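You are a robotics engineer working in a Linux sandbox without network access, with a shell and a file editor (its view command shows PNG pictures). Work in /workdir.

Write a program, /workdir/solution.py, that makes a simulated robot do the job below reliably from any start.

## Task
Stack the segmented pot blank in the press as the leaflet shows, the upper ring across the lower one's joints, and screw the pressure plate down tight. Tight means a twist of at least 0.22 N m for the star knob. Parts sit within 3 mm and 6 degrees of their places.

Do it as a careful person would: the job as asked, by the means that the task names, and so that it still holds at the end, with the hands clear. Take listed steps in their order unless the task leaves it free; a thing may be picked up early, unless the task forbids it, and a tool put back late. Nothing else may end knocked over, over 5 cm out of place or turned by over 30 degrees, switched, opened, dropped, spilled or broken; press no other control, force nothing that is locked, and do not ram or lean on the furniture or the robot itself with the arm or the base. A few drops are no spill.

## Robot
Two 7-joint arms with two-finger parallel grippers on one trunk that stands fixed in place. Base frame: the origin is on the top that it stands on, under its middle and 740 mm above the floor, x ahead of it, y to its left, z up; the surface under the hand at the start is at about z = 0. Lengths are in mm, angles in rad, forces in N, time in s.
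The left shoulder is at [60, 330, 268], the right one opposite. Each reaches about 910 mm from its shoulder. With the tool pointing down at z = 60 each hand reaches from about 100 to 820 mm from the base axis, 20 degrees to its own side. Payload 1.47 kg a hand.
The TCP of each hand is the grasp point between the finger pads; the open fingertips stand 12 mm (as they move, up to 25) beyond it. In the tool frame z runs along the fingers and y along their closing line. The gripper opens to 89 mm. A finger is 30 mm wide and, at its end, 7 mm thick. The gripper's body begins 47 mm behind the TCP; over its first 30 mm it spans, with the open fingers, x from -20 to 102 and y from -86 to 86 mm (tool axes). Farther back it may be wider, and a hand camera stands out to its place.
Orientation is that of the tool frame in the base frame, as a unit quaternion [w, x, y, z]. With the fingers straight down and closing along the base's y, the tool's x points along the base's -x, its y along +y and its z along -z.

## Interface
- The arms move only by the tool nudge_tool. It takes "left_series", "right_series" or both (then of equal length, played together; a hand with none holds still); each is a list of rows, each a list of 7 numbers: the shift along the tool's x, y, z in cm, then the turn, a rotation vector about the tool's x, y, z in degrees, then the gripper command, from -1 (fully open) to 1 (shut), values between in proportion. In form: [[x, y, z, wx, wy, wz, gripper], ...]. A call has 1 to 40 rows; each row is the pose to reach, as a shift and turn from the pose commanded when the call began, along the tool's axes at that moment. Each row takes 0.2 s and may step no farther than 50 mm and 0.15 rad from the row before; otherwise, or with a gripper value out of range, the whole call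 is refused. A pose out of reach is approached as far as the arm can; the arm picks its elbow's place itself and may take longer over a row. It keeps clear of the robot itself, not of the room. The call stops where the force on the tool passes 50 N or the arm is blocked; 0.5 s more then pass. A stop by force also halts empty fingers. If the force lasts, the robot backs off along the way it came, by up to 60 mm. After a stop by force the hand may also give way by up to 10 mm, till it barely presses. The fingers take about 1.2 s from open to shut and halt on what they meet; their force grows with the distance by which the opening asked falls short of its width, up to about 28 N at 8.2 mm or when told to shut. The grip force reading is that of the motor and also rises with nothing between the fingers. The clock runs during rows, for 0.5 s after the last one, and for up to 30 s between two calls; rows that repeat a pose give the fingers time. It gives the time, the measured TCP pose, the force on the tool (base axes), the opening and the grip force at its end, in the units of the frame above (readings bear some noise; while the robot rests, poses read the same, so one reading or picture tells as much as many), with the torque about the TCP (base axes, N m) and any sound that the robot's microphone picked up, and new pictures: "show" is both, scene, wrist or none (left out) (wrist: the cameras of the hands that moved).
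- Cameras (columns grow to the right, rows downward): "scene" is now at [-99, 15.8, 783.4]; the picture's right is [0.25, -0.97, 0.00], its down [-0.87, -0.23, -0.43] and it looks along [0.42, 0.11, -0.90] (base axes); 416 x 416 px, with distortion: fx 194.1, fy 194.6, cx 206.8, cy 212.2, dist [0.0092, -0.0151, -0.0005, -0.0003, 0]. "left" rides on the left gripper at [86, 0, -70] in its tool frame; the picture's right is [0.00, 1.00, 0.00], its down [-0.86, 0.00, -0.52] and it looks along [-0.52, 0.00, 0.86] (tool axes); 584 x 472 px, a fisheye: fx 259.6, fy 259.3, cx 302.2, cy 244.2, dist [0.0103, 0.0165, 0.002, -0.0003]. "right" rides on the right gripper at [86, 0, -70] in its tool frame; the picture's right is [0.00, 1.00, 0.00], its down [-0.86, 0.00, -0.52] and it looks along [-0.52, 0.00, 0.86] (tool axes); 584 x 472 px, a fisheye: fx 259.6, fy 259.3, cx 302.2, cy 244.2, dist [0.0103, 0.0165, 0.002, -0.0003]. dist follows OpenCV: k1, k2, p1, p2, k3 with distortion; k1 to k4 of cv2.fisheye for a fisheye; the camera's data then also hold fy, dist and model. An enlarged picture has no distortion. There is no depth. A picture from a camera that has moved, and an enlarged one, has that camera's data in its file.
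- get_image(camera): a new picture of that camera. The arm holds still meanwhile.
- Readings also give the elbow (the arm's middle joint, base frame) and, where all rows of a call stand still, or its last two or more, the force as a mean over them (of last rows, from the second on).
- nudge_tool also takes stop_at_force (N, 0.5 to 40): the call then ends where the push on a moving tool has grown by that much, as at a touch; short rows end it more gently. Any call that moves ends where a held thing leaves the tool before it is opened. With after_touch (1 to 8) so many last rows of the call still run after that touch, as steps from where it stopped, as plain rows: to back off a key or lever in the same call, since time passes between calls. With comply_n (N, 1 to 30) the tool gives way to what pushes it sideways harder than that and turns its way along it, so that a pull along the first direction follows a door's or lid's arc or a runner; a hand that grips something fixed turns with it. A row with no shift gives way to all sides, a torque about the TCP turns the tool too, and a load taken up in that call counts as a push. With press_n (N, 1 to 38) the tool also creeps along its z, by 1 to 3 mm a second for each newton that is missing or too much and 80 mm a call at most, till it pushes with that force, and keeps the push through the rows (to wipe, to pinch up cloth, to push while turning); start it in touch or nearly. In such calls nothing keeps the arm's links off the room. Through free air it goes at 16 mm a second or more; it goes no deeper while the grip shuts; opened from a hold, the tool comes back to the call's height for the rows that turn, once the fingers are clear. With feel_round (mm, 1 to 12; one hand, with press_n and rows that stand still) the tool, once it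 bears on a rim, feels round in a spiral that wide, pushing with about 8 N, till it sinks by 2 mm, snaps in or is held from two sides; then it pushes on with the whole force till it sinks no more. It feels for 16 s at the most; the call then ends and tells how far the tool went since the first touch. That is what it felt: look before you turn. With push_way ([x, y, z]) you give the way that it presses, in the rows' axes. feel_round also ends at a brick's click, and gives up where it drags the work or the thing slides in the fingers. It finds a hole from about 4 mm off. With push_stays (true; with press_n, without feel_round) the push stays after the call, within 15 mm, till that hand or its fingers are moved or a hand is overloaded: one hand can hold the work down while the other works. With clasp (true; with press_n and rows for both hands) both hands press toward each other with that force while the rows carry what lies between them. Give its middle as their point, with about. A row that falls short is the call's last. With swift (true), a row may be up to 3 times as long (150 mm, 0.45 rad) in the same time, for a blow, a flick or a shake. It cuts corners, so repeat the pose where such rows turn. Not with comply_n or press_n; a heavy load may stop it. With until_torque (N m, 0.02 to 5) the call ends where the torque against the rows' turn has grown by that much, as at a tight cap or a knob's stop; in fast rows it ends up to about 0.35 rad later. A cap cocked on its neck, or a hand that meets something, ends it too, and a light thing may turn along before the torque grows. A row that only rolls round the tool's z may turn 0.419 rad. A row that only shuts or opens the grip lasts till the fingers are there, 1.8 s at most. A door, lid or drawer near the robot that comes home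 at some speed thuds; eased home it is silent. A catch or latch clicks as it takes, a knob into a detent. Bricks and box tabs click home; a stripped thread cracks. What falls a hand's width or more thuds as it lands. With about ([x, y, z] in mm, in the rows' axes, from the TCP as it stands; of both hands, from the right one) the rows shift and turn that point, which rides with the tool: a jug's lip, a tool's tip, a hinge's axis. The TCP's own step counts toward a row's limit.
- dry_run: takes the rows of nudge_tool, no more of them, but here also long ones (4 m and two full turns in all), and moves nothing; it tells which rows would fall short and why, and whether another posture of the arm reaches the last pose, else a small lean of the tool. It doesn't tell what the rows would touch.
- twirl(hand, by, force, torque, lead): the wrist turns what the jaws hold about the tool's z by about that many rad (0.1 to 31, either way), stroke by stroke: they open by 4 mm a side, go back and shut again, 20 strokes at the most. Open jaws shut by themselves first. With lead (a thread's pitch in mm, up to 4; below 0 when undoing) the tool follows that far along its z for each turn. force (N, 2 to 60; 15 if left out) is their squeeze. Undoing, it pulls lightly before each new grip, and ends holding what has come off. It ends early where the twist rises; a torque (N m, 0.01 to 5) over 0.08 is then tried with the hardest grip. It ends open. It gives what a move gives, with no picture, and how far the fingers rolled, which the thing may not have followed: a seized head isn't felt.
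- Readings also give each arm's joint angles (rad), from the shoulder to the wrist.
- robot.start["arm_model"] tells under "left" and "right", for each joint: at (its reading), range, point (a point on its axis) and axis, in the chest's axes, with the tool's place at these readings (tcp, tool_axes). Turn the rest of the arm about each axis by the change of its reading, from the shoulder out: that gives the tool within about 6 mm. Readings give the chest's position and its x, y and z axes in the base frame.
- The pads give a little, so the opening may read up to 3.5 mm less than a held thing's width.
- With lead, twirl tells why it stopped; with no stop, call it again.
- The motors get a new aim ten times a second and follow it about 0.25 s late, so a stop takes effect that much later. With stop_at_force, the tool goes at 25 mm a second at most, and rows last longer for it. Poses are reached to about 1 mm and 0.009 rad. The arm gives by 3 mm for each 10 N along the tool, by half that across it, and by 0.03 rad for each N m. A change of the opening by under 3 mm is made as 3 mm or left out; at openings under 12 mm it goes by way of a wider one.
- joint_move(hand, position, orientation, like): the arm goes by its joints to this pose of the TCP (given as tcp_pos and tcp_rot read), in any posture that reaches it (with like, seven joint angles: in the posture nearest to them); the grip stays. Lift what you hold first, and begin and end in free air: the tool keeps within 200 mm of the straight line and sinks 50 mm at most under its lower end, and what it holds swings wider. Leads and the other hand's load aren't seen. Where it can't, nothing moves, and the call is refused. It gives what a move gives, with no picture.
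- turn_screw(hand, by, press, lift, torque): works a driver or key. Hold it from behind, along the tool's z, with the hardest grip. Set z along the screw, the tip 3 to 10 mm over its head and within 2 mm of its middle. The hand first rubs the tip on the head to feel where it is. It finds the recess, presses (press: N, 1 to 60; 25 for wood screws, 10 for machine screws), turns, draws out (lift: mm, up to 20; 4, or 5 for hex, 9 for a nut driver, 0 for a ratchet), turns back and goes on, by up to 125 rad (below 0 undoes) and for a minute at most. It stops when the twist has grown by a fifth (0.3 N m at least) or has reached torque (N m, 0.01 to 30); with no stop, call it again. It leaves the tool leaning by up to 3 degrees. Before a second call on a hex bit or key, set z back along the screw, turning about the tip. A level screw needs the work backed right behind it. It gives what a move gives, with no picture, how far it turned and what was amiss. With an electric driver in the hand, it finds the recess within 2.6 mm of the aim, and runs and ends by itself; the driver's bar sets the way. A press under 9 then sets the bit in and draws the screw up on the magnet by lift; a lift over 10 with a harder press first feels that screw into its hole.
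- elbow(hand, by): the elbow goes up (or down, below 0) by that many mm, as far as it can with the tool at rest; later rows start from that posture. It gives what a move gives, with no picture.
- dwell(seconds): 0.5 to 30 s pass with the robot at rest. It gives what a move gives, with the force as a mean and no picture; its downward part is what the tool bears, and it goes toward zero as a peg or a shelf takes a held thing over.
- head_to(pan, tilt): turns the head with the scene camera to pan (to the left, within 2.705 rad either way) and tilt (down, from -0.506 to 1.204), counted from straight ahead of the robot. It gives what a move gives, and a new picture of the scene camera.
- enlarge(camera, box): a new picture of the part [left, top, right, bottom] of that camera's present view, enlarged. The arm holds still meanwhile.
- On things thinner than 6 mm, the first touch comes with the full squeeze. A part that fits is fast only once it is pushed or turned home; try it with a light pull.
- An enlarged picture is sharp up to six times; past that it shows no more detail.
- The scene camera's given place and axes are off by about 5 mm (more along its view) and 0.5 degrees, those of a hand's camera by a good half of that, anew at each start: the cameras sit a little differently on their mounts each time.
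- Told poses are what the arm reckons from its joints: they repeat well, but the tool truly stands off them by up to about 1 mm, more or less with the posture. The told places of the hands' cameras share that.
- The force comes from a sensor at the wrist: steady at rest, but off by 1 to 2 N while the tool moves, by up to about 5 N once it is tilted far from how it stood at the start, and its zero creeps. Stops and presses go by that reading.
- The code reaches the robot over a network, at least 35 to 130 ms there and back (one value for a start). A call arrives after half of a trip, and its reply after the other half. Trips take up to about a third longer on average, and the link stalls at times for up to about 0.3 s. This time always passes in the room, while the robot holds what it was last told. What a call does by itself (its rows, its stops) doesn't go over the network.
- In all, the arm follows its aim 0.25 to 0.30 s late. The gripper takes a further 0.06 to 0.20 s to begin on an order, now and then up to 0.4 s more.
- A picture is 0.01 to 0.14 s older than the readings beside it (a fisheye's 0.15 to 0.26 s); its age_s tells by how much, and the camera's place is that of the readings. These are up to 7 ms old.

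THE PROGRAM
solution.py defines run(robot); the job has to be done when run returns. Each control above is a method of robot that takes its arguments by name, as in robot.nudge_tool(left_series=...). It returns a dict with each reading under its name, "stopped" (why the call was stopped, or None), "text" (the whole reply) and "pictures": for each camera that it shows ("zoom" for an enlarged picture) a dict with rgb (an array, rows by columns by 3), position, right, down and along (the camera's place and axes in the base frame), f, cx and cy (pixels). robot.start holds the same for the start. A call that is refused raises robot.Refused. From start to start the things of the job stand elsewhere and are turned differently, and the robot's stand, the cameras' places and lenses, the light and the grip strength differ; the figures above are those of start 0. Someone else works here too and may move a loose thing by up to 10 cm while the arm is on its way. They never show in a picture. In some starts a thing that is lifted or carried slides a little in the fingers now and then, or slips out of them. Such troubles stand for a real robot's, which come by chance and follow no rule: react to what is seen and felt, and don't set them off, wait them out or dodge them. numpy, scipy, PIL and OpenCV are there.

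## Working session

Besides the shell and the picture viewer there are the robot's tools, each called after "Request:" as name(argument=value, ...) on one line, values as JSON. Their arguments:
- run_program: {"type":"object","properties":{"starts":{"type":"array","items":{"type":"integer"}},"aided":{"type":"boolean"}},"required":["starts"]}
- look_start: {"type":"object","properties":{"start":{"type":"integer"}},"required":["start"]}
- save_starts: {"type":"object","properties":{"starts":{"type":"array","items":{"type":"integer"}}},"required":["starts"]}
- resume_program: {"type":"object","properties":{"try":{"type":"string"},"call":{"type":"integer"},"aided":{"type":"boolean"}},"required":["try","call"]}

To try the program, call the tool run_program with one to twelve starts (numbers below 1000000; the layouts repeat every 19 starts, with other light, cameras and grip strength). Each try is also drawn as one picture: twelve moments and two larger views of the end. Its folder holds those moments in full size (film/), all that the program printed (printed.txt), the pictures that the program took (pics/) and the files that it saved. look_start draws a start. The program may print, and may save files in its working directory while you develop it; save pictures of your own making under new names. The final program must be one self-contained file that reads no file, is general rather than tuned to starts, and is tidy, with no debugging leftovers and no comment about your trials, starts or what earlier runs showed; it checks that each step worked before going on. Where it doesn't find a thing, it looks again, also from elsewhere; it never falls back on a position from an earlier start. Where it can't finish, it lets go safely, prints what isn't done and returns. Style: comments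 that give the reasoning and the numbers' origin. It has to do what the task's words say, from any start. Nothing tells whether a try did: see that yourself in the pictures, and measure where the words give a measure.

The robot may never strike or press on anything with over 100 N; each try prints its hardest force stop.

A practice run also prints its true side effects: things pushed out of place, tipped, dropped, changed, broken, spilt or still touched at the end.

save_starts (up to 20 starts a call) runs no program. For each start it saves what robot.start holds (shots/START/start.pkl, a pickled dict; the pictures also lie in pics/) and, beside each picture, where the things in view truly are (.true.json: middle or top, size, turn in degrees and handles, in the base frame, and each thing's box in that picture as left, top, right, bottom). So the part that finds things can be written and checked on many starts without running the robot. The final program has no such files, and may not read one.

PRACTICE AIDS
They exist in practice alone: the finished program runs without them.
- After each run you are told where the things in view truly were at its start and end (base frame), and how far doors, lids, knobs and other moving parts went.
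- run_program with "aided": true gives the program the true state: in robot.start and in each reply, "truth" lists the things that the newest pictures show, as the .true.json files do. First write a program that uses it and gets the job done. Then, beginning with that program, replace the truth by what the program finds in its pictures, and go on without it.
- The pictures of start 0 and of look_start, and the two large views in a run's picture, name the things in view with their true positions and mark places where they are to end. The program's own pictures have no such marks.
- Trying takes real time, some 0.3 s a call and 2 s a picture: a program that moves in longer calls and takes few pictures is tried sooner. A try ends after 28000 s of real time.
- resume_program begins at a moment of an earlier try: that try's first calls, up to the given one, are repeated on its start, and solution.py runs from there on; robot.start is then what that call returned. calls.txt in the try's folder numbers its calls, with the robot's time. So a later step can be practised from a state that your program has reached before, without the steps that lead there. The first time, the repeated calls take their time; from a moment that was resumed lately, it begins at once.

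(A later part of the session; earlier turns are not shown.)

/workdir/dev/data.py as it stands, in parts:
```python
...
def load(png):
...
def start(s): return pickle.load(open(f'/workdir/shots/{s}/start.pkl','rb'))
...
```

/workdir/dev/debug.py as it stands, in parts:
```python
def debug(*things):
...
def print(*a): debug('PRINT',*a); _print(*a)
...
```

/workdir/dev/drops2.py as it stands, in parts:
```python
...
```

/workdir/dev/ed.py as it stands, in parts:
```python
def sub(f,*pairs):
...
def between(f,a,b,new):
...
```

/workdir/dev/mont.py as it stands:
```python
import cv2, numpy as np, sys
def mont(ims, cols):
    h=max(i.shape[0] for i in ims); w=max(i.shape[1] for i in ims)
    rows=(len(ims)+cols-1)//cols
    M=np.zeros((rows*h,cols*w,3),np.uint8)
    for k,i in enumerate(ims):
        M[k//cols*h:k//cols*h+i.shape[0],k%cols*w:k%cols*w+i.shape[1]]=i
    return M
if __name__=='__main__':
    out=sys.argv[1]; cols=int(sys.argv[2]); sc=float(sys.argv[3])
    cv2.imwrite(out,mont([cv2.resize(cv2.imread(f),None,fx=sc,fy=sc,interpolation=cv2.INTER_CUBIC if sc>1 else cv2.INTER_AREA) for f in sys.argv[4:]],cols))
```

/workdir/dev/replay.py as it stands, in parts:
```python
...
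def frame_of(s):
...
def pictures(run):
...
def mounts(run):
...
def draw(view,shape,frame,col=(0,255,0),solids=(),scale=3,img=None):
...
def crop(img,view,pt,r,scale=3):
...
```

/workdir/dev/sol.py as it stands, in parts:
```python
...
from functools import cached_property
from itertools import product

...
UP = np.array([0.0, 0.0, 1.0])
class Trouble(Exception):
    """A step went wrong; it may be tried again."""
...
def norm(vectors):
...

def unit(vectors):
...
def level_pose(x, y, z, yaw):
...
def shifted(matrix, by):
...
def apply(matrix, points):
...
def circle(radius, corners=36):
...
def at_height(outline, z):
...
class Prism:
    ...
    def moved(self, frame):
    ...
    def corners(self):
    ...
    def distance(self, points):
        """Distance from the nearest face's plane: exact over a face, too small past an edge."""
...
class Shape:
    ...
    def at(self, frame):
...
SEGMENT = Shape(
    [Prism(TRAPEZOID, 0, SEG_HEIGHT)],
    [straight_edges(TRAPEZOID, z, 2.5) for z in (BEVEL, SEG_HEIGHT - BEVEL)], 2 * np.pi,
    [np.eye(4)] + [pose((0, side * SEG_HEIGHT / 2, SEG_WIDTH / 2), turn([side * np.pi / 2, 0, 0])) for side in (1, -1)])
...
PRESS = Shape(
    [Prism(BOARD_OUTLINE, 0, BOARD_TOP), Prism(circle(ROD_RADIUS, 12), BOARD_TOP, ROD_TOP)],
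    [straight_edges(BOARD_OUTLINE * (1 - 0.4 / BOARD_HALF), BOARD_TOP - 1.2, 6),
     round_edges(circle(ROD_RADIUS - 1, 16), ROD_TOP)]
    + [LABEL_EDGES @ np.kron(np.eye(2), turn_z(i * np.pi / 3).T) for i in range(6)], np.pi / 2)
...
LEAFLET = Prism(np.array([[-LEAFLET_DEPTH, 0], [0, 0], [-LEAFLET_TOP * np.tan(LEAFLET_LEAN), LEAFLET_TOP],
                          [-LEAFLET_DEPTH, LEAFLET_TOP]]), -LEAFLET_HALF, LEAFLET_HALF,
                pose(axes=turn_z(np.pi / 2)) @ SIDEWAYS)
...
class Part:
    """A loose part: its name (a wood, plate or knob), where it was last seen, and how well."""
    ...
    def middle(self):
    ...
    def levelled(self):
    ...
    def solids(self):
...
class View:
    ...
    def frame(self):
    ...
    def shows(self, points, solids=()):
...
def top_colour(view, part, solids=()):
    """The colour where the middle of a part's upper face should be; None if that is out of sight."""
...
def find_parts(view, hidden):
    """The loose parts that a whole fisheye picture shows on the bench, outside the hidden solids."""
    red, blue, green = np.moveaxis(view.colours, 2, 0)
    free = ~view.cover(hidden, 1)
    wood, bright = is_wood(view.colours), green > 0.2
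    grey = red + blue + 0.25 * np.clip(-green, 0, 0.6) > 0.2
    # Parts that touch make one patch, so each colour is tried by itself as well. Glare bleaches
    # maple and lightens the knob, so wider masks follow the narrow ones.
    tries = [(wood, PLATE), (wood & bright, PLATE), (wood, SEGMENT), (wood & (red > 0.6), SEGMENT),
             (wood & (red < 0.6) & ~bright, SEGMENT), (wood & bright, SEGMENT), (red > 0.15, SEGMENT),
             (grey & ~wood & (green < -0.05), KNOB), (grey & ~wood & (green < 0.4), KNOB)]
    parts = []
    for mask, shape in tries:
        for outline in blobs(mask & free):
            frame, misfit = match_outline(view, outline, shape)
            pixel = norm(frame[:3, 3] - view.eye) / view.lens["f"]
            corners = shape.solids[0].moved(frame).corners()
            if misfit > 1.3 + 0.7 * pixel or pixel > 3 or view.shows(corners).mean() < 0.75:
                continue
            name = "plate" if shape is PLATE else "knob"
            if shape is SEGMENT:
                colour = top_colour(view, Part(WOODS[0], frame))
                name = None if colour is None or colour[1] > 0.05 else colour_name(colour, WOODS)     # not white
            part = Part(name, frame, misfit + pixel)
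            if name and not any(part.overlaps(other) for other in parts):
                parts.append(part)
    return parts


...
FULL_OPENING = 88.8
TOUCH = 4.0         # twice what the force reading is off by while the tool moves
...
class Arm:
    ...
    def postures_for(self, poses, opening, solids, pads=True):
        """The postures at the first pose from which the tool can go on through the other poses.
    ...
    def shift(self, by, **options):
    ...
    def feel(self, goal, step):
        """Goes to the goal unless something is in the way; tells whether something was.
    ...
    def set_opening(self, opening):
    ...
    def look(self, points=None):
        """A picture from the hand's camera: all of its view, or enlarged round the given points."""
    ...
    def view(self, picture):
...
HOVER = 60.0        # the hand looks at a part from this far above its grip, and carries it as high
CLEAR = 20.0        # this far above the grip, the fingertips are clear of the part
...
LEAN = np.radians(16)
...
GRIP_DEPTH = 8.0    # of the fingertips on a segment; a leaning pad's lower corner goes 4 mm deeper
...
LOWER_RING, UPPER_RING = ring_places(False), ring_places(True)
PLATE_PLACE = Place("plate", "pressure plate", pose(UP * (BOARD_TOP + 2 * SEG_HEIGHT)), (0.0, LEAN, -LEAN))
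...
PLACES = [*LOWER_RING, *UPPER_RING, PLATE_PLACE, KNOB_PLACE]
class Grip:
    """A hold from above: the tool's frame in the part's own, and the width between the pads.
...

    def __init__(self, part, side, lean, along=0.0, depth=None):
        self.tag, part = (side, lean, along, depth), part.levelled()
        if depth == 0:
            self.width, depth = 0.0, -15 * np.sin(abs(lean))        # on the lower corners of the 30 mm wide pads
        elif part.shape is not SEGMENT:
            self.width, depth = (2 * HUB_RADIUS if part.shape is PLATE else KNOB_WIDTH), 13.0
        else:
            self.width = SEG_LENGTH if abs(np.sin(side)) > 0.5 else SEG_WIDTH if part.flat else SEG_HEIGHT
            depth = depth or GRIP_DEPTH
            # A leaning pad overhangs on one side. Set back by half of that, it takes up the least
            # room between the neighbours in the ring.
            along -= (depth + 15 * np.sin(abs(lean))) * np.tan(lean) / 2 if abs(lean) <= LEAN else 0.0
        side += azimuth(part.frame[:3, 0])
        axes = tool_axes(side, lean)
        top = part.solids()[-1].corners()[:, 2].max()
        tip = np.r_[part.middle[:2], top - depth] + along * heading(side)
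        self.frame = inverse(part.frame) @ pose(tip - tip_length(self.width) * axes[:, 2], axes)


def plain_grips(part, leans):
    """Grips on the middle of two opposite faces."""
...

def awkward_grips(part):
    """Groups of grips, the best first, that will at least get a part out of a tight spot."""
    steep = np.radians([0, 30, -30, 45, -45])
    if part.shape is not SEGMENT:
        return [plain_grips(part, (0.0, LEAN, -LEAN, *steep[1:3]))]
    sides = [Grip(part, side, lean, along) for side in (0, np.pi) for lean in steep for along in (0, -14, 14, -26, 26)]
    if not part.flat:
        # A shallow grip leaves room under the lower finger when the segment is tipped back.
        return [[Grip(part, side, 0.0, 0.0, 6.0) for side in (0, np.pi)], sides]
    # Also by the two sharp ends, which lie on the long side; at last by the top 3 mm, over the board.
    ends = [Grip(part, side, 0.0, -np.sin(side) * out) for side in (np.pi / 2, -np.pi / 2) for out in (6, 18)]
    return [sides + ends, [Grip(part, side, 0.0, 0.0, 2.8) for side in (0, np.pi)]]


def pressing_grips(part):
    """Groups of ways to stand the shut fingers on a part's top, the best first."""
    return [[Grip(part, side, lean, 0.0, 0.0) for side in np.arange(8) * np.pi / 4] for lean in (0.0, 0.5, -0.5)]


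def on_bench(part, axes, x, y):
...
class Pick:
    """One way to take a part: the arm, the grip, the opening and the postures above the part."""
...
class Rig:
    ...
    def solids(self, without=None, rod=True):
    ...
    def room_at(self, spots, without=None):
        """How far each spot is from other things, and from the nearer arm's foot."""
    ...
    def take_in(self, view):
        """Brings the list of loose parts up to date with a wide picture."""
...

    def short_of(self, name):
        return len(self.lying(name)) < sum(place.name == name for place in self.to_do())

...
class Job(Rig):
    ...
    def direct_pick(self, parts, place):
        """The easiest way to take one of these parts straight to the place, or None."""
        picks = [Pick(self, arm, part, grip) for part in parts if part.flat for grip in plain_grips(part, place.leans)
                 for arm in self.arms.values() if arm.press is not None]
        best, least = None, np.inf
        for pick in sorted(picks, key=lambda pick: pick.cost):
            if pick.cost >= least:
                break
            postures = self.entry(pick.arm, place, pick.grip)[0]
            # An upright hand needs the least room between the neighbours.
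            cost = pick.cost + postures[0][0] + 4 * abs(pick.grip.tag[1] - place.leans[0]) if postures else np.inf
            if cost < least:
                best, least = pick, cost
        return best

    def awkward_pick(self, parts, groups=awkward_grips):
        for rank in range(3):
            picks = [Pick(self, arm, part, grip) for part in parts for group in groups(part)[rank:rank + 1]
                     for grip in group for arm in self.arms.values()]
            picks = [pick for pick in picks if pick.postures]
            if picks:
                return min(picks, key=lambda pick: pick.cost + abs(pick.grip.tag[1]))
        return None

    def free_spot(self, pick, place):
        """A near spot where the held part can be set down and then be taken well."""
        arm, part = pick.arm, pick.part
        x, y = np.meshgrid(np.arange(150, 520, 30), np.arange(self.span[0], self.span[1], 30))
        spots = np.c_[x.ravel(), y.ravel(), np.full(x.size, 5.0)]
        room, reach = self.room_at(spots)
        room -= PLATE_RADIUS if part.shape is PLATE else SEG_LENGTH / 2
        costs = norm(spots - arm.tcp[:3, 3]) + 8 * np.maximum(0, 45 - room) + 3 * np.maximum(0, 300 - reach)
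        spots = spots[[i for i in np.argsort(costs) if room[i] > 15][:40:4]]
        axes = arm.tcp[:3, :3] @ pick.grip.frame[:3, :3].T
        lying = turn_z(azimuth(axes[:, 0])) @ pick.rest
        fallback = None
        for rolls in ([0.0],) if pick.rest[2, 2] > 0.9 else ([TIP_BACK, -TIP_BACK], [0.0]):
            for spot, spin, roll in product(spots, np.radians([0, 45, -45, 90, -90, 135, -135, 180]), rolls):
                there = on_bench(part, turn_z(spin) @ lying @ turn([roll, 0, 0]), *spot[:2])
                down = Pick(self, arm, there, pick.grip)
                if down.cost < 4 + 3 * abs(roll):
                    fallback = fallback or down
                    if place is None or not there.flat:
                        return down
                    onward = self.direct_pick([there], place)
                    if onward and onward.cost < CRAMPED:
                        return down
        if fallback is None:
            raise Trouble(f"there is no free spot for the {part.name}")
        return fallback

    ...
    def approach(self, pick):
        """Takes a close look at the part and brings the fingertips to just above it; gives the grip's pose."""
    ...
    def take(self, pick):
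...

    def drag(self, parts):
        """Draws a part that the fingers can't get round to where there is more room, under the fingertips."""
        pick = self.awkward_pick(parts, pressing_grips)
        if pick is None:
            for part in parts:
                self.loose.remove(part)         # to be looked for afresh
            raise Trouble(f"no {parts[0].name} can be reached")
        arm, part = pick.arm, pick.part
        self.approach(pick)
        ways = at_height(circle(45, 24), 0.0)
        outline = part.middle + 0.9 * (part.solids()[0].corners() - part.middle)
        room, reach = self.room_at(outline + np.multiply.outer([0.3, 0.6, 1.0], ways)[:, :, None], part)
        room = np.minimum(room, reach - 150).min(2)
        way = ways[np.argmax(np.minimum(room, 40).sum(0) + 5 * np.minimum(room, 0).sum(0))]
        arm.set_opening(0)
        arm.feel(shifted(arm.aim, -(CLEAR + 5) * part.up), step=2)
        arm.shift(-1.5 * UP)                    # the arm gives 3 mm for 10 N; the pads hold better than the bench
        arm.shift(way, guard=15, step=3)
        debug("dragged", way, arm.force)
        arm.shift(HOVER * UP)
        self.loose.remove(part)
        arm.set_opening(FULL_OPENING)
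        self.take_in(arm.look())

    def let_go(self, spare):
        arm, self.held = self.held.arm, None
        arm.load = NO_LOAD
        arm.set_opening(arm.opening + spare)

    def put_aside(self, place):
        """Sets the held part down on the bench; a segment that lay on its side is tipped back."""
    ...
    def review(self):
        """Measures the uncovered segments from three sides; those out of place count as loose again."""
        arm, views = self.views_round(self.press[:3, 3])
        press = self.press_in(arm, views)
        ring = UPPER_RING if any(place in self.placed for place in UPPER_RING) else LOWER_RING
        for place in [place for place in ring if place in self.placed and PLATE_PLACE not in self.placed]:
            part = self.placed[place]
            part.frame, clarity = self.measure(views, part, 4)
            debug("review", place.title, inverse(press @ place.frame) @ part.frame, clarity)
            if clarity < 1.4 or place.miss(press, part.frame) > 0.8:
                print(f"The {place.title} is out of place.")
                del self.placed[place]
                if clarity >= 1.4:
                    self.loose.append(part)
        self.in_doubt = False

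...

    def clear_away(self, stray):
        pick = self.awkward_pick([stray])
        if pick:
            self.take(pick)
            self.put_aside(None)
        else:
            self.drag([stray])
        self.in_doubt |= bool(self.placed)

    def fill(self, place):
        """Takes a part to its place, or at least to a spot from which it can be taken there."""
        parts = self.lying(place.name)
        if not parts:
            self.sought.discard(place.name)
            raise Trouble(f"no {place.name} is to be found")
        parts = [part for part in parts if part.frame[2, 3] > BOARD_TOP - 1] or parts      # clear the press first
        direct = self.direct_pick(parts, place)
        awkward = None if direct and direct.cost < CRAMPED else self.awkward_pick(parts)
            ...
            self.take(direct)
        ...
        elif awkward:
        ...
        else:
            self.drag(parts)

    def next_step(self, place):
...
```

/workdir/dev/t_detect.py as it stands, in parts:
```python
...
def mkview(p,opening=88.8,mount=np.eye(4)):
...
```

Request:
run_program(starts=[0,3,5,8,9,13], aided=true)

```text
start 0: the program ran to its end; ended at 1026 s after 609 calls; force stops 0; side effects: none; picture: runs/021_start0/film.png
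truly, at the start (base frame, mm): walnut segment middle [159.0, 233.0, 11.0], turned 84.0 degrees; walnut segment middle [456.0, -66.0, 11.0], turned 136.0 degrees; maple segment middle [190.0, 137.0, 11.0], turned -125.0 degrees; maple segment middle [236.0, -57.0, 11.0], turned -82.0 degrees; padauk segment middle [352.0, 35.0, 11.0], turned -105.0 degrees; padauk segment middle [115.0, 431.0, 11.0], turned 113.0 degrees; walnut segment middle [222.0, -144.0, 11.0], turned 136.0 degrees; walnut segment middle [104.0, 146.0, 11.0], turned 39.0 degrees; maple segment middle [217.0, 633.0, 11.0], turned -6.0 degrees; maple segment middle [423.0, 31.0, 11.0], turned -40.0 degrees; padauk segment middle [321.0, 406.0, 11.0], turned -30.0 degrees; padauk segment middle [368.0, 481.0, 11.0], turned -141.0 degrees; pressure plate middle [311.0, -281.0, 16.0], turned -23.0 degrees; star knob middle [408.0, 349.0, 12.0], turned 141.0 degrees; leaflet middle [631.0, 221.0, 133.0], turned -90.0 degrees
truly, at the end (base frame, mm): walnut segment middle [394.0, 216.0, 51.0], turned 121.0 degrees; walnut segment middle [400.0, 190.0, 29.0], turned 90.0 degrees; maple segment middle [375.0, 234.0, 29.0], turned 150.0 degrees; maple segment middle [324.0, 147.0, 29.0], turned -30.0 degrees; padauk segment middle [375.0, 147.0, 29.0], turned 30.0 degrees; padauk segment middle [307.0, 215.0, 51.0], turned -120.0 degrees; walnut segment middle [299.0, 190.0, 29.0], turned -90.0 degrees; walnut segment middle [306.0, 164.0, 51.0], turned -60.0 degrees; maple segment middle [349.0, 241.0, 51.0], turned 180.0 degrees; maple segment middle [350.0, 139.0, 51.0], turned 0.0 degrees; padauk segment middle [325.0, 233.0, 29.0], turned -150.0 degrees; padauk segment middle [394.0, 164.0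, 51.0], turned -120.0 degrees; pressure plate middle [350.0, 190.0, 78.0], turned 130.0 degrees; star knob middle [350.0, 190.0, 106.0], turned -12.0 degrees; cork guard middle [275.0, 835.0, 12.0], turned 90.0 degrees; steel spike middle [410.0, 840.0, 52.0], turned 90.0 degrees
At the first maple segment of the lower ring: the maple slipped out of the fingers.
At the second padauk segment of the lower ring: the padauk slipped out of the fingers.
At the second walnut segment of the upper ring: the walnut slipped out of the fingers.
At the first maple segment of the upper ring: the maple slipped out of the fingers.
The blank is stacked and the knob is tight.

start 3: the program ran to its end; ended at 1524 s after 860 calls; force stops 0; side effects: pressed on segment press with the arm or base; picture: runs/021_start3/film.png
truly, at the start (base frame, mm): walnut segment middle [146.0, 537.0, 11.0], turned -54.0 degrees; walnut segment middle [169.0, -235.0, 11.0], turned 35.0 degrees; maple segment middle [464.0, 286.0, 11.0], turned 75.0 degrees; maple segment middle [301.0, 16.0, 11.0], turned -48.0 degrees; padauk segment middle [127.0, 120.0, 11.0], turned -177.0 degrees; padauk segment middle [405.0, 618.0, 11.0], turned -155.0 degrees; walnut segment middle [191.0, -69.0, 11.0], turned -19.0 degrees; walnut segment middle [383.0, -24.0, 11.0], turned 45.0 degrees; maple segment middle [425.0, 404.0, 11.0], turned 78.0 degrees; maple segment middle [181.0, 55.0, 11.0], turned -144.0 degrees; padauk segment middle [181.0, 393.0, 11.0], turned 35.0 degrees; padauk segment middle [169.0, 267.0, 11.0], turned -168.0 degrees; pressure plate middle [418.0, -227.0, 16.0], turned -70.0 degrees; star knob middle [303.0, 455.0, 12.0], turned -53.0 degrees;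 leaflet middle [621.0, 212.0, 133.0], turned -92.0 degrees
truly, at the end (base frame, mm): walnut segment middle [394.0, 216.0, 51.0], turned 120.0 degrees; walnut segment middle [300.0, 190.0, 29.0], turned -90.0 degrees; maple segment middle [464.0, 286.0, 11.0], turned 75.0 degrees; maple segment middle [325.0, 147.0, 29.0], turned 150.0 degrees; padauk segment middle [325.0, 234.0, 29.0], turned -150.0 degrees; padauk segment middle [405.0, 618.0, 11.0], turned -155.0 degrees; walnut segment middle [400.0, 190.0, 29.0], turned 90.0 degrees; walnut segment middle [306.0, 164.0, 51.0], turned 122.0 degrees; maple segment middle [344.0, 206.0, 33.0], turned -146.0 degrees; maple segment middle [375.0, 234.0, 29.0], turned 150.0 degrees; padauk segment middle [181.0, 393.0, 11.0], turned 35.0 degrees; padauk segment middle [374.0, 146.0, 29.0], turned 30.0 degrees; pressure plate middle [418.0, -227.0, 16.0], turned -70.0 degrees; star knob middle [303.0, 455.0, 12.0], turned -53.0 degrees; drilled spike block middle [410.0, 900.0, 14.0], turned -90.0 degrees
At the first walnut segment of the lower ring: the walnut slipped out of the fingers.
At the second maple segment of the lower ring: the maple slipped out of the fingers.
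At the first walnut segment of the upper ring: the fingers missed the walnut.
At the first walnut segment of the upper ring: the walnut is not where it was.
At the first maple segment of the upper ring: the maple slipped out of the fingers.
The first walnut segment of the upper ring is out of place.
At the first maple segment of the upper ring: what lies there is no maple.
At the first maple segment of the upper ring: no maple can be reached.
At the first maple segment of the upper ring: no maple can be reached.
At the first maple segment of the upper ring: the maple lies otherwise than it seemed to.
At the first maple segment of the upper ring: no maple can be reached.
At the first maple segment of the upper ring: no maple can be reached.
At the first maple segment of the upper ring: no maple can be reached.
Giving up: the first maple segment of the upper ring has had its 16 tries.
Not done: first maple segment of the upper ring, second maple segment of the upper ring, first padauk segment of the upper ring, second padauk segment of the upper ring, pressure plate, star knob, screwing the knob tight.

start 5: the program ran to its end; ended at 1857 s after 1040 calls; force stops 0; side effects: none; picture: runs/021_start5/film.png
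truly, at the start (base frame, mm): walnut segment middle [200.0, 358.0, 11.0], turned 149.0 degrees; walnut segment middle [129.0, -160.0, 11.0], turned 132.0 degrees; maple segment middle [273.0, 533.0, 11.0], turned -142.0 degrees; maple segment middle [193.0, -75.0, 11.0], turned 164.0 degrees; padauk segment middle [293.0, -38.0, 11.0], turned -71.0 degrees; padauk segment middle [444.0, 386.0, 11.0], turned -139.0 degrees; walnut segment middle [395.0, -88.0, 11.0], turned 82.0 degrees; walnut segment middle [458.0, 19.0, 11.0], turned -42.0 degrees; maple segment middle [437.0, 630.0, 11.0], turned 92.0 degrees; maple segment middle [200.0, 198.0, 11.0], turned 81.0 degrees; padauk segment middle [426.0, 498.0, 11.0], turned -167.0 degrees; padauk segment middle [280.0, 465.0, 11.0], turned 177.0 degrees; pressure plate middle [382.0, -220.0, 16.0], turned 94.0 degrees; star knob middle [341.0, 384.0, 12.0], turned 81.0 degrees; leaflet middle [624.0, 190.0, 133.0], turned -90.0 degrees
truly, at the end (base frame, mm): walnut segment middle [410.0, 222.0, 51.0], turned 162.0 degrees; walnut segment middle [401.0, 191.0, 29.0], turned 90.0 degrees; maple segment middle [349.0, 241.0, 51.0], turned -179.0 degrees; maple segment middle [364.0, 180.0, 33.0], turned -136.0 degrees; padauk segment middle [325.0, 234.0, 29.0], turned -150.0 degrees; padauk segment middle [375.0, 146.0, 29.0], turned 30.0 degrees; walnut segment middle [300.0, 191.0, 29.0], turned -90.0 degrees; walnut segment middle [305.0, 162.0, 51.0], turned 115.0 degrees; maple segment middle [375.0, 234.0, 29.0], turned 150.0 degrees; maple segment middle [324.0, 147.0, 29.0], turned -30.0 degrees; padauk segment middle [490.0, 221.0, 11.0], turned -100.0 degrees; padauk segment middle [280.0,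 465.0, 11.0], turned 177.0 degrees; pressure plate middle [382.0, -220.0, 16.0], turned 94.0 degrees; star knob middle [341.0, 384.0, 12.0], turned 81.0 degrees; drilled spike block middle [410.0, 900.0, 14.0], turned -90.0 degrees
At the first maple segment of the lower ring: the maple slipped out of the fingers.
At the first padauk segment of the lower ring: the fingers missed the padauk.
At the first padauk segment of the lower ring: the padauk is not where it was.
At the second padauk segment of the lower ring: the padauk slipped out of the fingers.
At the first walnut segment of the upper ring: the walnut slipped out of the fingers.
At the second walnut segment of the upper ring: the walnut is not where it was.
At the second maple segment of the upper ring: the maple slipped out of the fingers.
At the second maple segment of the upper ring: no maple can be reached.
At the second maple segment of the upper ring: no maple can be reached.
Giving up: the second maple segment of the upper ring has had its 16 tries.
Not done: second maple segment of the upper ring, first padauk segment of the upper ring, second padauk segment of the upper ring, pressure plate, star knob, screwing the knob tight.

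start 8: the program ran to its end; ended at 1290 s after 704 calls; force stops 0; side effects: none; picture: runs/021_start8/film.png
truly, at the start (base frame, mm): walnut segment middle [478.0, 433.0, 11.0], turned -73.0 degrees; walnut segment middle [519.0, -169.0, 11.0], turned 126.0 degrees; maple segment middle [208.0, 172.0, 11.0], turned -145.0 degrees; maple segment middle [190.0, -19.0, 11.0], turned -136.0 degrees; padauk segment middle [347.0, -79.0, 11.0], turned 81.0 degrees; padauk segment middle [393.0, 435.0, 11.0], turned 25.0 degrees; walnut segment middle [206.0, -181.0, 11.0], turned -149.0 degrees; walnut segment middle [420.0, -270.0, 11.0], turned -25.0 degrees; maple segment middle [292.0, 284.0, 11.0], turned 54.0 degrees; maple segment middle [436.0, -103.0, 11.0], turned -76.0 degrees; padauk segment middle [180.0, 295.0, 11.0], turned -75.0 degrees; padauk segment middle [433.0, 253.0, 11.0], turned 18.0 degrees; pressure plate middle [279.0, -344.0, 16.0], turned -151.0 degrees; star knob middle [279.0, 446.0, 12.0], turned -25.0 degrees; leaflet middle [613.0, 161.0, 133.0], turned -92.0 degrees
truly, at the end (base frame, mm): walnut segment middle [300.0, 90.0, 29.0], turned -91.0 degrees; walnut segment middle [393.0, 115.0, 51.0], turned 120.0 degrees; maple segment middle [350.0, 40.0, 51.0], turned 0.0 degrees; maple segment middle [350.0, 140.0, 51.0], turned 180.0 degrees; padauk segment middle [325.0, 133.0, 29.0], turned -150.0 degrees; padauk segment middle [307.0, 116.0, 51.0], turned -120.0 degrees; walnut segment middle [306.0, 65.0, 51.0], turned 120.0 degrees; walnut segment middle [400.0, 90.0, 29.0], turned -90.0 degrees; maple segment middle [325.0, 47.0, 29.0], turned -30.0 degrees; maple segment middle [375.0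, 134.0, 29.0], turned 150.0 degrees; padauk segment middle [395.0, 63.0, 51.0], turned 60.0 degrees; padauk segment middle [376.0, 47.0, 29.0], turned -150.0 degrees; pressure plate middle [351.0, 90.0, 78.0], turned 170.0 degrees; star knob middle [350.0, 90.0, 106.0], turned -86.0 degrees; cork guard middle [275.0, 735.0, 12.0], turned 90.0 degrees; cork guard middle [275.0, 790.0, 12.0], turned 90.0 degrees
At the first walnut segment of the lower ring: the walnut slipped out of the fingers.
At the second padauk segment of the lower ring: the padauk slipped out of the fingers.
At the second walnut segment of the upper ring: the walnut slipped out of the fingers.
At the second walnut segment of the upper ring: what lies there is no walnut.
At the second maple segment of the upper ring: the maple slipped out of the fingers.
The blank is stacked and the knob is tight.

start 9: the program ran to its end; ended at 1580 s after 919 calls; force stops 0; side effects: none; picture: runs/021_start9/film.png
truly, at the start (base frame, mm): walnut segment middle [477.0, 344.0, 11.0], turned 102.0 degrees; walnut segment middle [252.0, -25.0, 11.0], turned -5.0 degrees; maple segment middle [185.0, 304.0, 11.0], turned 126.0 degrees; maple segment middle [468.0, -214.0, 11.0], turned 62.0 degrees; padauk segment middle [305.0, 321.0, 11.0], turned 49.0 degrees; padauk segment middle [224.0, 406.0, 11.0], turned -15.0 degrees; walnut segment middle [140.0, 207.0, 11.0], turned 140.0 degrees; walnut segment middle [548.0, 2.0, 11.0], turned -175.0 degrees; maple segment middle [313.0, 474.0, 11.0], turned -20.0 degrees; maple segment middle [137.0, 40.0, 11.0], turned 92.0 degrees; padauk segment middle [303.0, 661.0, 11.0], turned 106.0 degrees; padauk segment middle [392.0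, 390.0, 11.0], turned 89.0 degrees; pressure plate middle [266.0, -287.0, 16.0], turned 176.0 degrees; star knob middle [129.0, 575.0, 12.0], turned -93.0 degrees; leaflet middle [614.0, 277.0, 133.0], turned -88.0 degrees
truly, at the end (base frame, mm): walnut segment middle [305.0, 165.0, 51.0], turned -60.0 degrees; walnut segment middle [400.0, 190.0, 29.0], turned 90.0 degrees; maple segment middle [350.0, 242.0, 51.0], turned 0.0 degrees; maple segment middle [375.0, 233.0, 29.0], turned 150.0 degrees; padauk segment middle [305.0, 215.0, 51.0], turned -120.0 degrees; padauk segment middle [395.0, 164.0, 51.0], turned 60.0 degrees; walnut segment middle [300.0, 190.0, 29.0], turned -90.0 degrees; walnut segment middle [394.0, 216.0, 51.0], turned 120.0 degrees; maple segment middle [324.0, 147.0, 29.0], turned -30.0 degrees; maple segment middle [350.0, 140.0, 51.0], turned -180.0 degrees; padauk segment middle [376.0, 147.0, 29.0], turned 30.0 degrees; padauk segment middle [325.0, 234.0, 29.0], turned -150.0 degrees; pressure plate middle [351.0, 190.0, 78.0], turned -29.0 degrees; star knob middle [350.0, 190.0, 106.0], turned -73.0 degrees; cork guard middle [275.0, 835.0, 12.0], turned 90.0 degrees; cork guard middle [275.0, 890.0, 12.0], turned 90.0 degrees
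At the first maple segment of the lower ring: the maple slipped out of the fingers.
At the first walnut segment of the upper ring: the walnut slipped out of the fingers.
At the second walnut segment of the upper ring: the walnut slipped out of the fingers.
At the first maple segment of the upper ring: the maple slipped out of the fingers.
At the second maple segment of the upper ring: the maple lies otherwise than it seemed to.
The first padauk segment of the upper ring is out of place.
The blank is stacked and the knob is tight.

start 13: the program ran to its end; ended at 1161 s after 681 calls; force stops 0; side effects: none; picture: runs/021_start13/film.png
truly, at the start (base frame, mm): walnut segment middle [220.0, 170.0, 11.0], turned -151.0 degrees; walnut segment middle [76.0, -196.0, 11.0], turned -149.0 degrees; maple segment middle [177.0, 398.0, 11.0], turned 67.0 degrees; maple segment middle [17.0, -105.0, 11.0], turned -115.0 degrees; padauk segment middle [352.0, -199.0, 11.0], turned 33.0 degrees; padauk segment middle [116.0, 189.0, 11.0], turned -122.0 degrees; walnut segment middle [144.0, -113.0, 11.0], turned -71.0 degrees; walnut segment middle [347.0, -115.0, 11.0], turned 67.0 degrees; maple segment middle [346.0, 301.0, 11.0], turned -178.0 degrees; maple segment middle [375.0, 217.0, 11.0], turned -104.0 degrees; padauk segment middle [437.0, 297.0, 11.0], turned 83.0 degrees; padauk segment middle [139.0, 10.0, 11.0], turned 8.0 degrees; pressure plate middle [270.0, -444.0, 16.0], turned -36.0 degrees; star knob middle [431.0, 515.0, 12.0], turned -123.0 degrees; leaflet middle [555.0, 2.0, 133.0], turned -90.0 degrees
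truly, at the end (base frame, mm): walnut segment middle [250.0, 41.0, 29.0], turned -90.0 degrees; walnut segment middle [256.0, 15.0, 51.0], turned 120.0 degrees; maple segment middle [299.0, 91.0, 51.0], turned 180.0 degrees; maple segment middle [299.0, -11.0, 51.0], turned 0.0 degrees; padauk segment middle [275.0, 84.0, 29.0], turned -150.0 degrees; padauk segment middle [344.0, 15.0, 51.0], turned 60.0 degrees; walnut segment middle [344.0, 66.0, 51.0], turned 120.0 degrees; walnut segment middle [350.0, 41.0, 29.0], turned 90.0 degrees; maple segment middle [276.0, -3.0, 29.0], turned -30.0 degrees; maple segment middle [325.0, 84.0, 29.0], turned 150.0 degrees; padauk segment middle [255.0, 65.0, 51.0], turned -120.0 degrees; padauk segment middle [326.0, -2.0, 29.0], turned 30.0 degrees; pressure plate middle [300.0, 41.0, 78.0], turned 21.0 degrees; star knob middle [300.0, 40.0, 106.0], turned 84.0 degrees; steel spike middle [360.0, 690.0, 52.0], turned 90.0 degrees; drilled spike block middle [360.0, 750.0, 14.0], turned -90.0 degrees
At the second walnut segment of the lower ring: the walnut slipped out of the fingers.
At the second maple segment of the lower ring: the maple slipped out of the fingers.
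At the first walnut segment of the upper ring: the walnut slipped out of the fingers.
At the second walnut segment of the upper ring: the walnut slipped out of the fingers.
At the first padauk segment of the upper ring: the fingers missed the padauk.
At the first padauk segment of the upper ring: the padauk is not where it was.
The blank is stacked and the knob is tight.
```

```bash
cd /workdir && for s in 3 5; do echo == $s; tac runs/021_start$s/debug.txt | awk '{print} /DROP/{exit}' | tac | grep -v "parked\|stray?\|    press\|REFUSED" | cut -c1-190 | head -48; done; grep -h " stray \|dragged" runs/021_start{0,8,9,13}/debug.txt | cut -c1-150
```

```text
== 3
620 DROP 39.70 first maple segment of the upper ring
621 PRINT At the first maple segment of the upper ring: the maple slipped out of the fingers.
634 review first walnut segment of the upper ring (0.5 -4.7 -0.0 | -0.0 0.0 -1.5) 2.40
634 PRINT The first walnut segment of the upper ring is out of place.
634 review second walnut segment of the upper ring (0.5 -0.5 -0.0 | 0.0 -0.0 1.7) 2.21
634 FILL first walnut segment of the upper ring
639 pick walnut left <0.00 0.00 0.00 None> 35.00 0.90 (397.6 219.0 40.0 | -0.0 0.0 117.9) 2.10
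650 gripped 24.00 [-0.1 -0.2 0.3] [0.8 -0.7 0.1]
655 line up first walnut segment of the upper ring slid (-0.0 -0.0 -1.0 | -0.0 0.0 0.1) 2.12
658 out [0.4 -0.2 0.1] [0.5 -1.0 -0.2]
662 in [-0.0 -0.3 2.5] [0.1 -0.8 -0.3]
663 STOP nudge_tool stopped in row 4 (left hand): F 4 <[394.6 216.5 79.2] [0.2 -0.8 0.5]>
663 down [0.6 0.3 -0.5] [0.2 -0.8 0.5]
664 open 28.80 [0.3 -0.8 0.0]
668 placed (0.2 -0.8 -0.0 | -0.0 -0.0 -0.0) 1.48 0.42
668 FILL first maple segment of the upper ring
677 pick maple left <1.57 0.00 -18.00 None> 88.00 0.00 (385.3 632.1 0.0 | 0.0 0.0 84.2) 1.58
677 PRINT At the first maple segment of the upper ring: what lies there is no maple.
803 stray maple [350.5 190.4 0.0] (343.6 196.6 39.0 | -91.1 12.2 74.1)
803 PRINT At the first maple segment of the upper ring: no maple can be reached.
937 stray maple [350.5 190.4 0.0] (343.3 196.3 38.9 | -89.6 13.2 74.5)
937 PRINT At the first maple segment of the upper ring: no maple can be reached.
1070 stray maple [350.5 190.4 0.0] (335.7 212.3 33.5 | 64.5 20.3 30.3)
1095 pick maple right <4.71 0.00 0.00 0.00> 11.00 1.61 (331.8 217.6 30.7 | 64.8 18.9 29.4) 1.77
1095 PRINT At the first maple segment of the upper ring: the maple lies otherwise than it seemed to.
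1103 pick maple right <0.00 0.00 0.00 0.00> 6.00 1.85 (334.5 210.7 33.8 | 64.5 20.0 30.1) 2.74
1112 STOP nudge_tool stopped in row 7 (right hand): F 16 <[335.3 207.9 68.1] [-0.3 1.2 1.9]>
1112 dragged [22.5 -39.0 0.0] [-0.3 1.2 1.9]
1241 stray maple [350.5 190.4 0.0] (327.2 206.7 38.7 | 12.6 86.8 -66.0)
1241 PRINT At the first maple segment of the upper ring: no maple can be reached.
1374 stray maple [350.5 190.4 0.0] (327.9 207.6 39.9 | 13.0 86.2 -66.7)
1374 PRINT At the first maple segment of the upper ring: no maple can be reached.
1506 stray maple [350.5 190.4 0.0] (327.7 207.2 39.0 | 13.9 85.2 -69.2)
1506 PRINT At the first maple segment of the upper ring: no maple can be reached.
1506 PRINT Giving up: the first maple segment of the upper ring has had its 16 tries.
1524 PRINT Not done: first maple segment of the upper ring, second maple segment of the upper ring, first padauk segment of the upper ring, second padauk segment of the upper ring, pressure 
== 5
833 DROP 28.91 second maple segment of the upper ring
835 PRINT At the second maple segment of the upper ring: the maple slipped out of the fingers.
956 stray maple [350.4 190.3 0.0] (369.9 165.1 38.8 | -90.9 -13.2 44.7)
976 pick maple left <3.14 0.00 0.00 0.00> 6.00 1.86 (372.3 161.9 38.7 | -92.3 -10.4 41.5) 2.98
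983 STOP nudge_tool stopped in row 13 (left hand): F 13 <[376.8 177.3 72.0] [-1.1 0.6 1.4]>
984 STOP nudge_tool stopped in row 2 (left hand): F 2 <[376.8 177.5 72.0] [-1.0 0.7 1.6]>
987 STOP nudge_tool stopped in row 7 (left hand): F 15 <[371.4 184.4 72.0] [1.4 1.6 1.7]>
987 dragged [-31.8 31.8 0.0] [1.4 1.6 1.7]
1108 stray maple [350.4 190.3 0.0] (365.2 168.2 33.5 | -76.1 -22.4 30.7)
1125 pick maple left <4.71 0.50 0.00 0.00> 11.00 1.10 (365.9 164.6 32.9 | -75.5 -24.8 32.6) 2.13
1135 STOP nudge_tool stopped in row 7 (left hand): F 16 <[369.5 162.2 70.9] [-0.5 -0.5 1.9]>
1135 dragged [-22.5 39.0 0.0] [-0.5 -0.5 1.9]
1260 stray maple [350.4 190.3 0.0] (365.0 168.0 33.5 | -78.3 -20.7 33.3)
1277 pick maple left <4.71 0.50 0.00 0.00> 11.00 1.21 (371.6 168.8 32.3 | -77.0 -24.6 36.7) 2.03
1287 STOP nudge_tool stopped in row 6 (left hand): F 15 <[375.5 166.7 70.6] [-0.8 -1.1 2.3]>
1287 dragged [-31.8 31.8 0.0] [-0.8 -1.1 2.3]
1410 stray maple [350.4 190.3 0.0] (359.8 176.1 21.5 | 1.2 0.3 -144.8)
1410 PRINT At the second maple segment of the upper ring: no maple can be reached.
1542 stray maple [350.4 190.3 0.0] (367.6 170.4 33.3 | 18.8 -88.8 -111.3)
1560 pick maple left <0.00 0.00 0.00 0.00> 11.00 0.92 (368.7 173.1 33.3 | 20.1 -87.9 -110.7) 2.54
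1568 STOP nudge_tool stopped in row 13 (left hand): F 13 <[373.4 177.7 70.7] [-1.3 0.3 1.7]>
1569 STOP nudge_tool stopped in row 3 (left hand): F 3 <[373.9 178.1 70.8] [-0.9 0.1 1.4]>
1573 dragged [43.5 11.6 0.0] [-0.9 -0.2 0.7]
1694 stray maple [350.4 190.3 0.0] (361.9 176.4 23.3 | -8.0 -0.4 -143.2)
1710 pick maple left <1.57 0.50 0.00 0.00> 6.00 1.72 (363.8 176.4 23.1 | -7.8 0.0 -137.3) 2.32
1717 STOP nudge_tool stopped in row 13 (left hand): F 13 <[376.7 169.3 70.6] [-0.8 -0.2 1.1]>
1721 STOP nudge_tool stopped in row 7 (left hand): F 16 <[376.4 175.3 71.8] [0.1 -0.3 1.0]>
1721 dragged [-22.5 39.0 0.0] [0.1 -0.3 1.0]
1843 stray maple [350.4 190.3 0.0] (355.3 182.5 29.8 | -43.1 87.4 -119.0)
1843 PRINT At the second maple segment of the upper ring: no maple can be reached.
1843 PRINT Giving up: the second maple segment of the upper ring has had its 16 tries.
1857 PRINT Not done: second maple segment of the upper ring, first padauk segment of the upper ring, second padauk segment of the upper ring, pressure plate, star knob, screwing the knob tig
218 stray walnut [349.8 90.6 -0.0] (412.6 123.2 21.4 | 0.1 1.2 -27.5)
726 stray walnut [349.8 90.6 -0.0] (481.2 108.3 11.2 | -87.0 24.8 -25.8)
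608 stray walnut [350.0 189.9 -0.0] (340.4 205.1 43.1 | -69.2 43.1 9.6)
917 stray maple [350.0 189.9 -0.0] (492.7 293.4 11.3 | -69.9 66.1 -67.8)
949 dragged [-31.8 31.8 0.0] [1.9 -1.6 2.3]
245 stray walnut [299.6 40.3 0.0] (256.3 -28.6 30.8 | -69.5 44.6 -42.1)
```

```bash
cd /workdir && cat > /tmp/p.py <<'E'
import sys; sys.path.insert(0,'/workdir/dev')
from replay import *
from mont import mont
run='/workdir/runs/021_start3'; M=mounts(run); S=pickle.load(open(run+'/state_0668.pkl','rb'))
ims=[]
for t,f in pictures(run):
    if t>680 or 'zoom' in f: continue
    h='left' if 'left' in f else 'right'
    v=mkview(load(f),41,M[h][1])
    for p in find_parts(v,[*PRESS.at(S['press']),LEAFLET.moved(S['leaflet'])]):
        if p.name=='maple' and norm(p.middle[:2]-[385,632])<30:
            print(t,f[-14:],p.middle,p.doubt,p.flat,top_colour(v,p),v.eye); ims.append(crop(draw(v,SEGMENT,p.frame),v,p.middle,200))
t,f=min(pictures(run),key=lambda p:abs(p[0]-677)); v=mkview(load(f),88,M['left'][1]); ims.append(crop(draw(v,SEGMENT,level_pose(385.3,632.1,0,np.radians(84)),scale=1.5),v,np.array([385.,632,11]),200,1.5))
cv2.imwrite('/tmp/m.png',mont(ims[-4:],4))
E
python /tmp/p.py
```

```text
79.3 s/054_left.png [378.16 624.78  11.  ] 5.158867626940958 True [ 0.32 -0.02  0.34] [ 312.19 -101.17  139.44]
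```

View /tmp/m.png

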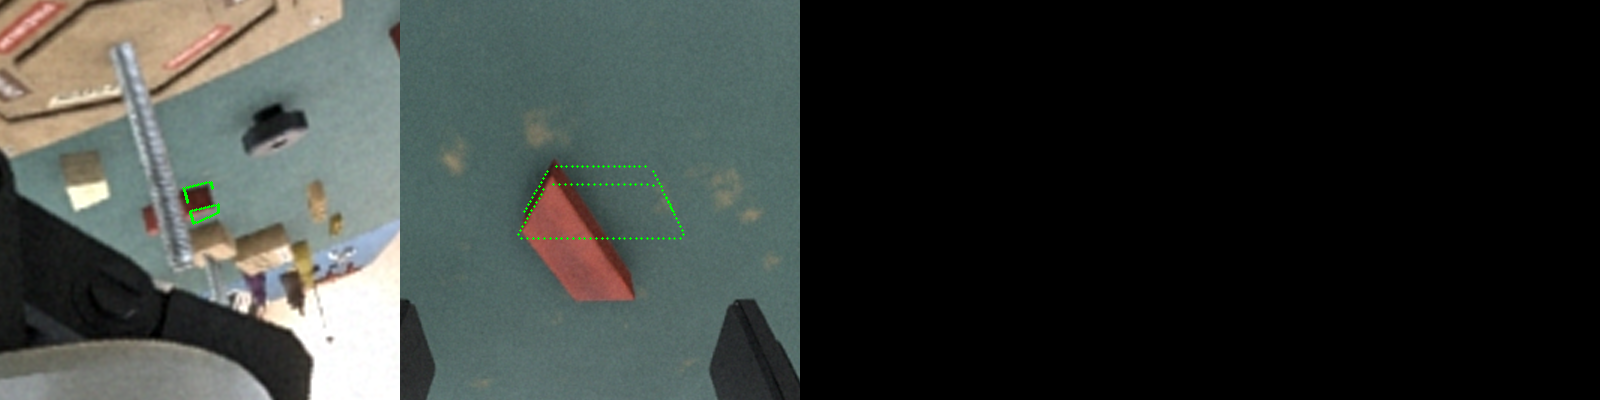

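```bash
cd /workdir && cat > /tmp/e.py <<'E'
import sys; sys.path.insert(0,'/workdir/dev')
from ed import *
sub('20_vision.py',
('''            if misfit > 1.3 + 0.7 * pixel or pixel > 3 or view.shows(corners).mean() < 0.75:
''','''            coarse = pixel > 3 or unit(view.eye - frame[:3, 3])[2] < 0.35       # far off, or seen at under 20 degrees
            if coarse or misfit > 1.3 + 0.7 * pixel or view.shows(corners).mean() < 0.75:
'''))
between('50_plan.py','def awkward_grips','def pressing_grips','''def awkward_grips(part):
    """Groups of grips, the best first, that will at least get a part out of a tight spot."""
    if part.shape is not SEGMENT:
        yield plain_grips(part, (0.0, LEAN, -LEAN, 0.5, -0.5))
        return

    def by_the_sides(degrees, alongs, depths):
        return [Grip(part, *way) for way in product((0, np.pi), np.radians(degrees), alongs, depths)]

    # The two sharp ends lie on the long side.
    ends = [Grip(part, side, 0.0, -np.sin(side) * out) for side in (np.pi / 2, -np.pi / 2) for out in (6, 18)]
    if not part.flat:
        yield by_the_sides([0], [0], [6])       # leaves room under the lower finger when it is tipped back
    yield by_the_sides((0, 30, -30, 45, -45), (0, -15, 15), [GRIP_DEPTH]) + ends * int(part.flat)
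    # Shallow grips keep the pads above the board or a ring, and the hand above the rod.
    yield by_the_sides((0, 15, -15, 30, -30), np.arange(-24, 25, 3), (5, 2.8))


''')
sub('50_plan.py',
('''    return [[Grip(part, side, lean, 0.0, 0.0) for side in np.arange(8) * np.pi / 4] for lean in (0.0, 0.5, -0.5)]''',
'''    for lean in (0.0, 0.5, -0.5):
        yield [Grip(part, side, lean, 0.0, 0.0) for side in np.arange(8) * np.pi / 4]'''),
('''        self.tag, part = (side, lean, along, depth), part.levelled()
        if depth == 0:''','''        self.tag, self.lean, part = (side, lean, along, depth), lean, part.levelled()
        self.weakness = abs(lean) + 0.03 * abs(along) + 0.4 * (GRIP_DEPTH - depth)
        if depth == 0:'''),
("along=0.0, depth=None):","along=0.0, depth=GRIP_DEPTH):"),
("            depth = depth or GRIP_DEPTH\n",""))
between('70_job.py','    def awkward_pick','    def free_spot','''    def awkward_pick(self, parts, groups=awkward_grips):
        """The best way to get at one of these parts at all, or None."""
        for ranked in zip_longest(*map(groups, parts), fillvalue=()):
            picks = [Pick(self, arm, part, grip) for part, group in zip(parts, ranked) for grip in group
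                     for arm in self.arms.values()]
            picks = [pick for pick in picks if pick.postures]
            if picks:
                return min(picks, key=lambda pick: pick.cost + pick.grip.weakness)
        return None

''')
sub('10_geometry.py',("import product","import product, zip_longest"))
between('70_job.py','    def drag(self','    def let_go','''    def way_out(self, pick):
        """The level shift towards the most room that is free for the part and for the hand on it, or None."""
        part, ways = pick.part, at_height(circle(45, 24), 0.0)
        outline = part.middle + 0.9 * (part.solids()[0].corners() - part.middle)
        room, reach = self.room_at(outline + np.multiply.outer([0.2, 0.6, 1.0], ways)[:, :, None], part)
        gains = np.minimum(np.minimum(room, reach - 150).min(2), 40).sum(0)
        for i in np.argsort(-gains):
            tools = [shifted(part.frame @ pick.grip.frame, share * ways[i]) for share in (0, 0.5, 1)]
            if room[:, i].min() > 0 and pick.arm.postures_for(tools, 0, self.solids(without=part), False):
                return ways[i]
        return None

    def drag(self, part):
        """Draws a part that the fingers can't get round into the open, under the shut fingertips."""
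        pick = self.awkward_pick([part], pressing_grips)
        way = pick and self.way_out(pick)
        if way is None:
            self.loose.remove(part)             # to be looked for afresh
            raise Trouble(f"the {part.name} cannot be got at")
        arm = pick.arm
        self.approach(pick)
        arm.set_opening(0)
        arm.feel(shifted(arm.aim, -(CLEAR + 5) * part.up), step=2)
        arm.shift(-1.5 * UP)                    # some 5 N, by which the pads hold it better than the bench does
        arm.shift(way, guard=2 * TOUCH, step=3)
        debug("dragged", way, arm.force)
        arm.shift(HOVER * UP)
        self.loose.remove(part)
        arm.set_opening(FULL_OPENING)
        self.take_in(arm.look())

''')
between('70_job.py','    def clear_away','    def fill(self','''    def make_room(self, part):
        """For a part that can't be taken: puts its nearest neighbour aside, or else drags it."""
        places = {self.placed[place]: place for place in self.uncovered()}
        gaps = {other: other.solids()[0].distance(apply(part.frame, part.shape.edges[:, :3])).min()
                for other in (*self.loose, *places) if other is not part}
        for other in sorted(gaps, key=gaps.get):
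            pick = self.awkward_pick([other]) if gaps[other] < 25 else None         # a finger needs less than that
            if pick:
                if other in places:
                    self.loose.append(self.placed.pop(places[other]))
                self.take(pick)
                self.put_aside(None)
                return
        self.drag(part)

    def clear_away(self, stray):
        self.in_doubt = True
        pick = self.awkward_pick([stray])
        if pick:
            self.take(pick)
            self.put_aside(None)
        else:
            self.make_room(stray)

''')
sub('70_job.py',
("            self.drag(parts)\n","            self.make_room(parts[0])\n"),
("abs(pick.grip.tag[1] - place.leans[0])","abs(pick.grip.lean - place.leans[0])"),
('''        ring = UPPER_RING if any(place in self.placed for place in UPPER_RING) else LOWER_RING
        for place in [place for place in ring if place in self.placed and PLATE_PLACE not in self.placed]:
''','''        for place in self.uncovered():
'''))
sub('60_bench.py',('''    def short_of(''','''    def uncovered(self):
        """The filled places of the ring that lies on top."""
        ring = UPPER_RING if any(place in self.placed for place in UPPER_RING) else LOWER_RING
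        return [place for place in ring if place in self.placed and PLATE_PLACE not in self.placed]

    def short_of('''))
E
python /tmp/e.py && dev/build.sh dev/debug.py dev/drops2.py && cat > /tmp/p.py <<'E'
import sys; sys.path.insert(0,'/workdir/dev')
from replay import *
import sol
sol.debug=lambda *a:None
for run,t,fr in (('021_start3',668,['343.6 196.6 39.0 | -91.1 12.2 74.1','335.7 212.3 33.5 | 64.5 20.3 30.3','327.2 206.7 38.7 | 12.6 86.8 -66.0']),('021_start5',None,['369.9 165.1 38.8 | -90.9 -13.2 44.7','365.2 168.2 33.5 | -76.1 -22.4 30.7','359.8 176.1 21.5 | 1.2 0.3 -144.8'])):
    f=sorted(glob.glob('/workdir/runs/%s/state_*'%run))[-1]; S=pickle.load(open(f,'rb'))
    class R: start=start(int(run.split('start')[1]))
    job=Job(R); job.press,job.leaflet,job.span=S['press'],S['leaflet'],S['span']; job.wall=job.press[0,3]+395
    job.placed={p:Part(p.name,S['placed'][p.title]) for p in PLACES if p.title in S['placed']}
    for h,a in job.arms.items(): a.press,a.mount=S['arms'][h][:2]
    allp=dict(job.placed)
    for s in fr:
      for n in (len(allp),7,6):
        job.placed={p:allp[p] for p in PLACES[:n]}
        p=Part('maple',frame_of(s),stray=True); job.loose=[p]; t0=time.time(); k=job.awkward_pick([p])
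        print(run,n,(p.middle-job.press[:3,3]).round(),p.up,'%.1fs'%(time.time()-t0),k and (k.arm.hand,np.round(k.grip.tag,2),k.opening,round(k.cost,1)))
        if k: break
E
python /tmp/p.py
```

```text
021_start3 8 [-14.  15.  40.] [0.67 0.45 0.59] 2.6s None
021_start3 7 [-14.  15.  40.] [0.67 0.45 0.59] 2.5s None
021_start3 6 [-14.  15.  40.] [0.67 0.45 0.59] 3.4s None
021_start3 8 [-9. 14. 38.] [-0.22  0.33  0.92] 4.5s None
021_start3 7 [-9. 14. 38.] [-0.22  0.33  0.92] 4.3s None
021_start3 6 [-9. 14. 38.] [-0.22  0.33  0.92] 4.2s None
021_start3 8 [-16.   8.  40.] [-0.69 -0.5   0.53] 2.7s None
021_start3 7 [-16.   8.  40.] [-0.69 -0.5   0.53] 3.9s None
021_start3 6 [-16.   8.  40.] [-0.69 -0.5   0.53] 3.8s None
021_start5 9 [ 13. -16.  39.] [0.29 0.19 0.94] 2.6s None
021_start5 7 [ 13. -16.  39.] [0.29 0.19 0.94] 2.5s None
021_start5 6 [ 13. -16.  39.] [0.29 0.19 0.94] 3.4s None
021_start5 9 [  9. -13.  36.] [ 0.14 -0.15  0.98] 2.9s None
021_start5 7 [  9. -13.  36.] [ 0.14 -0.15  0.98] 2.8s ('left', array([ 3.14,  0.  , 24.  ,  2.8 ]), 28.0, np.float64(1.7))
021_start5 9 [  9. -14.  32.] [-0.01 -0.01  1.  ] 2.6s None
021_start5 7 [  9. -14.  32.] [-0.01 -0.01  1.  ] 2.7s None
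021_start5 6 [  9. -14.  32.] [-0.01 -0.01  1.  ] 2.9s ('right', array([ 3.14,  0.  , 24.  ,  2.8 ]), 30.0, np.float64(1.7))
```

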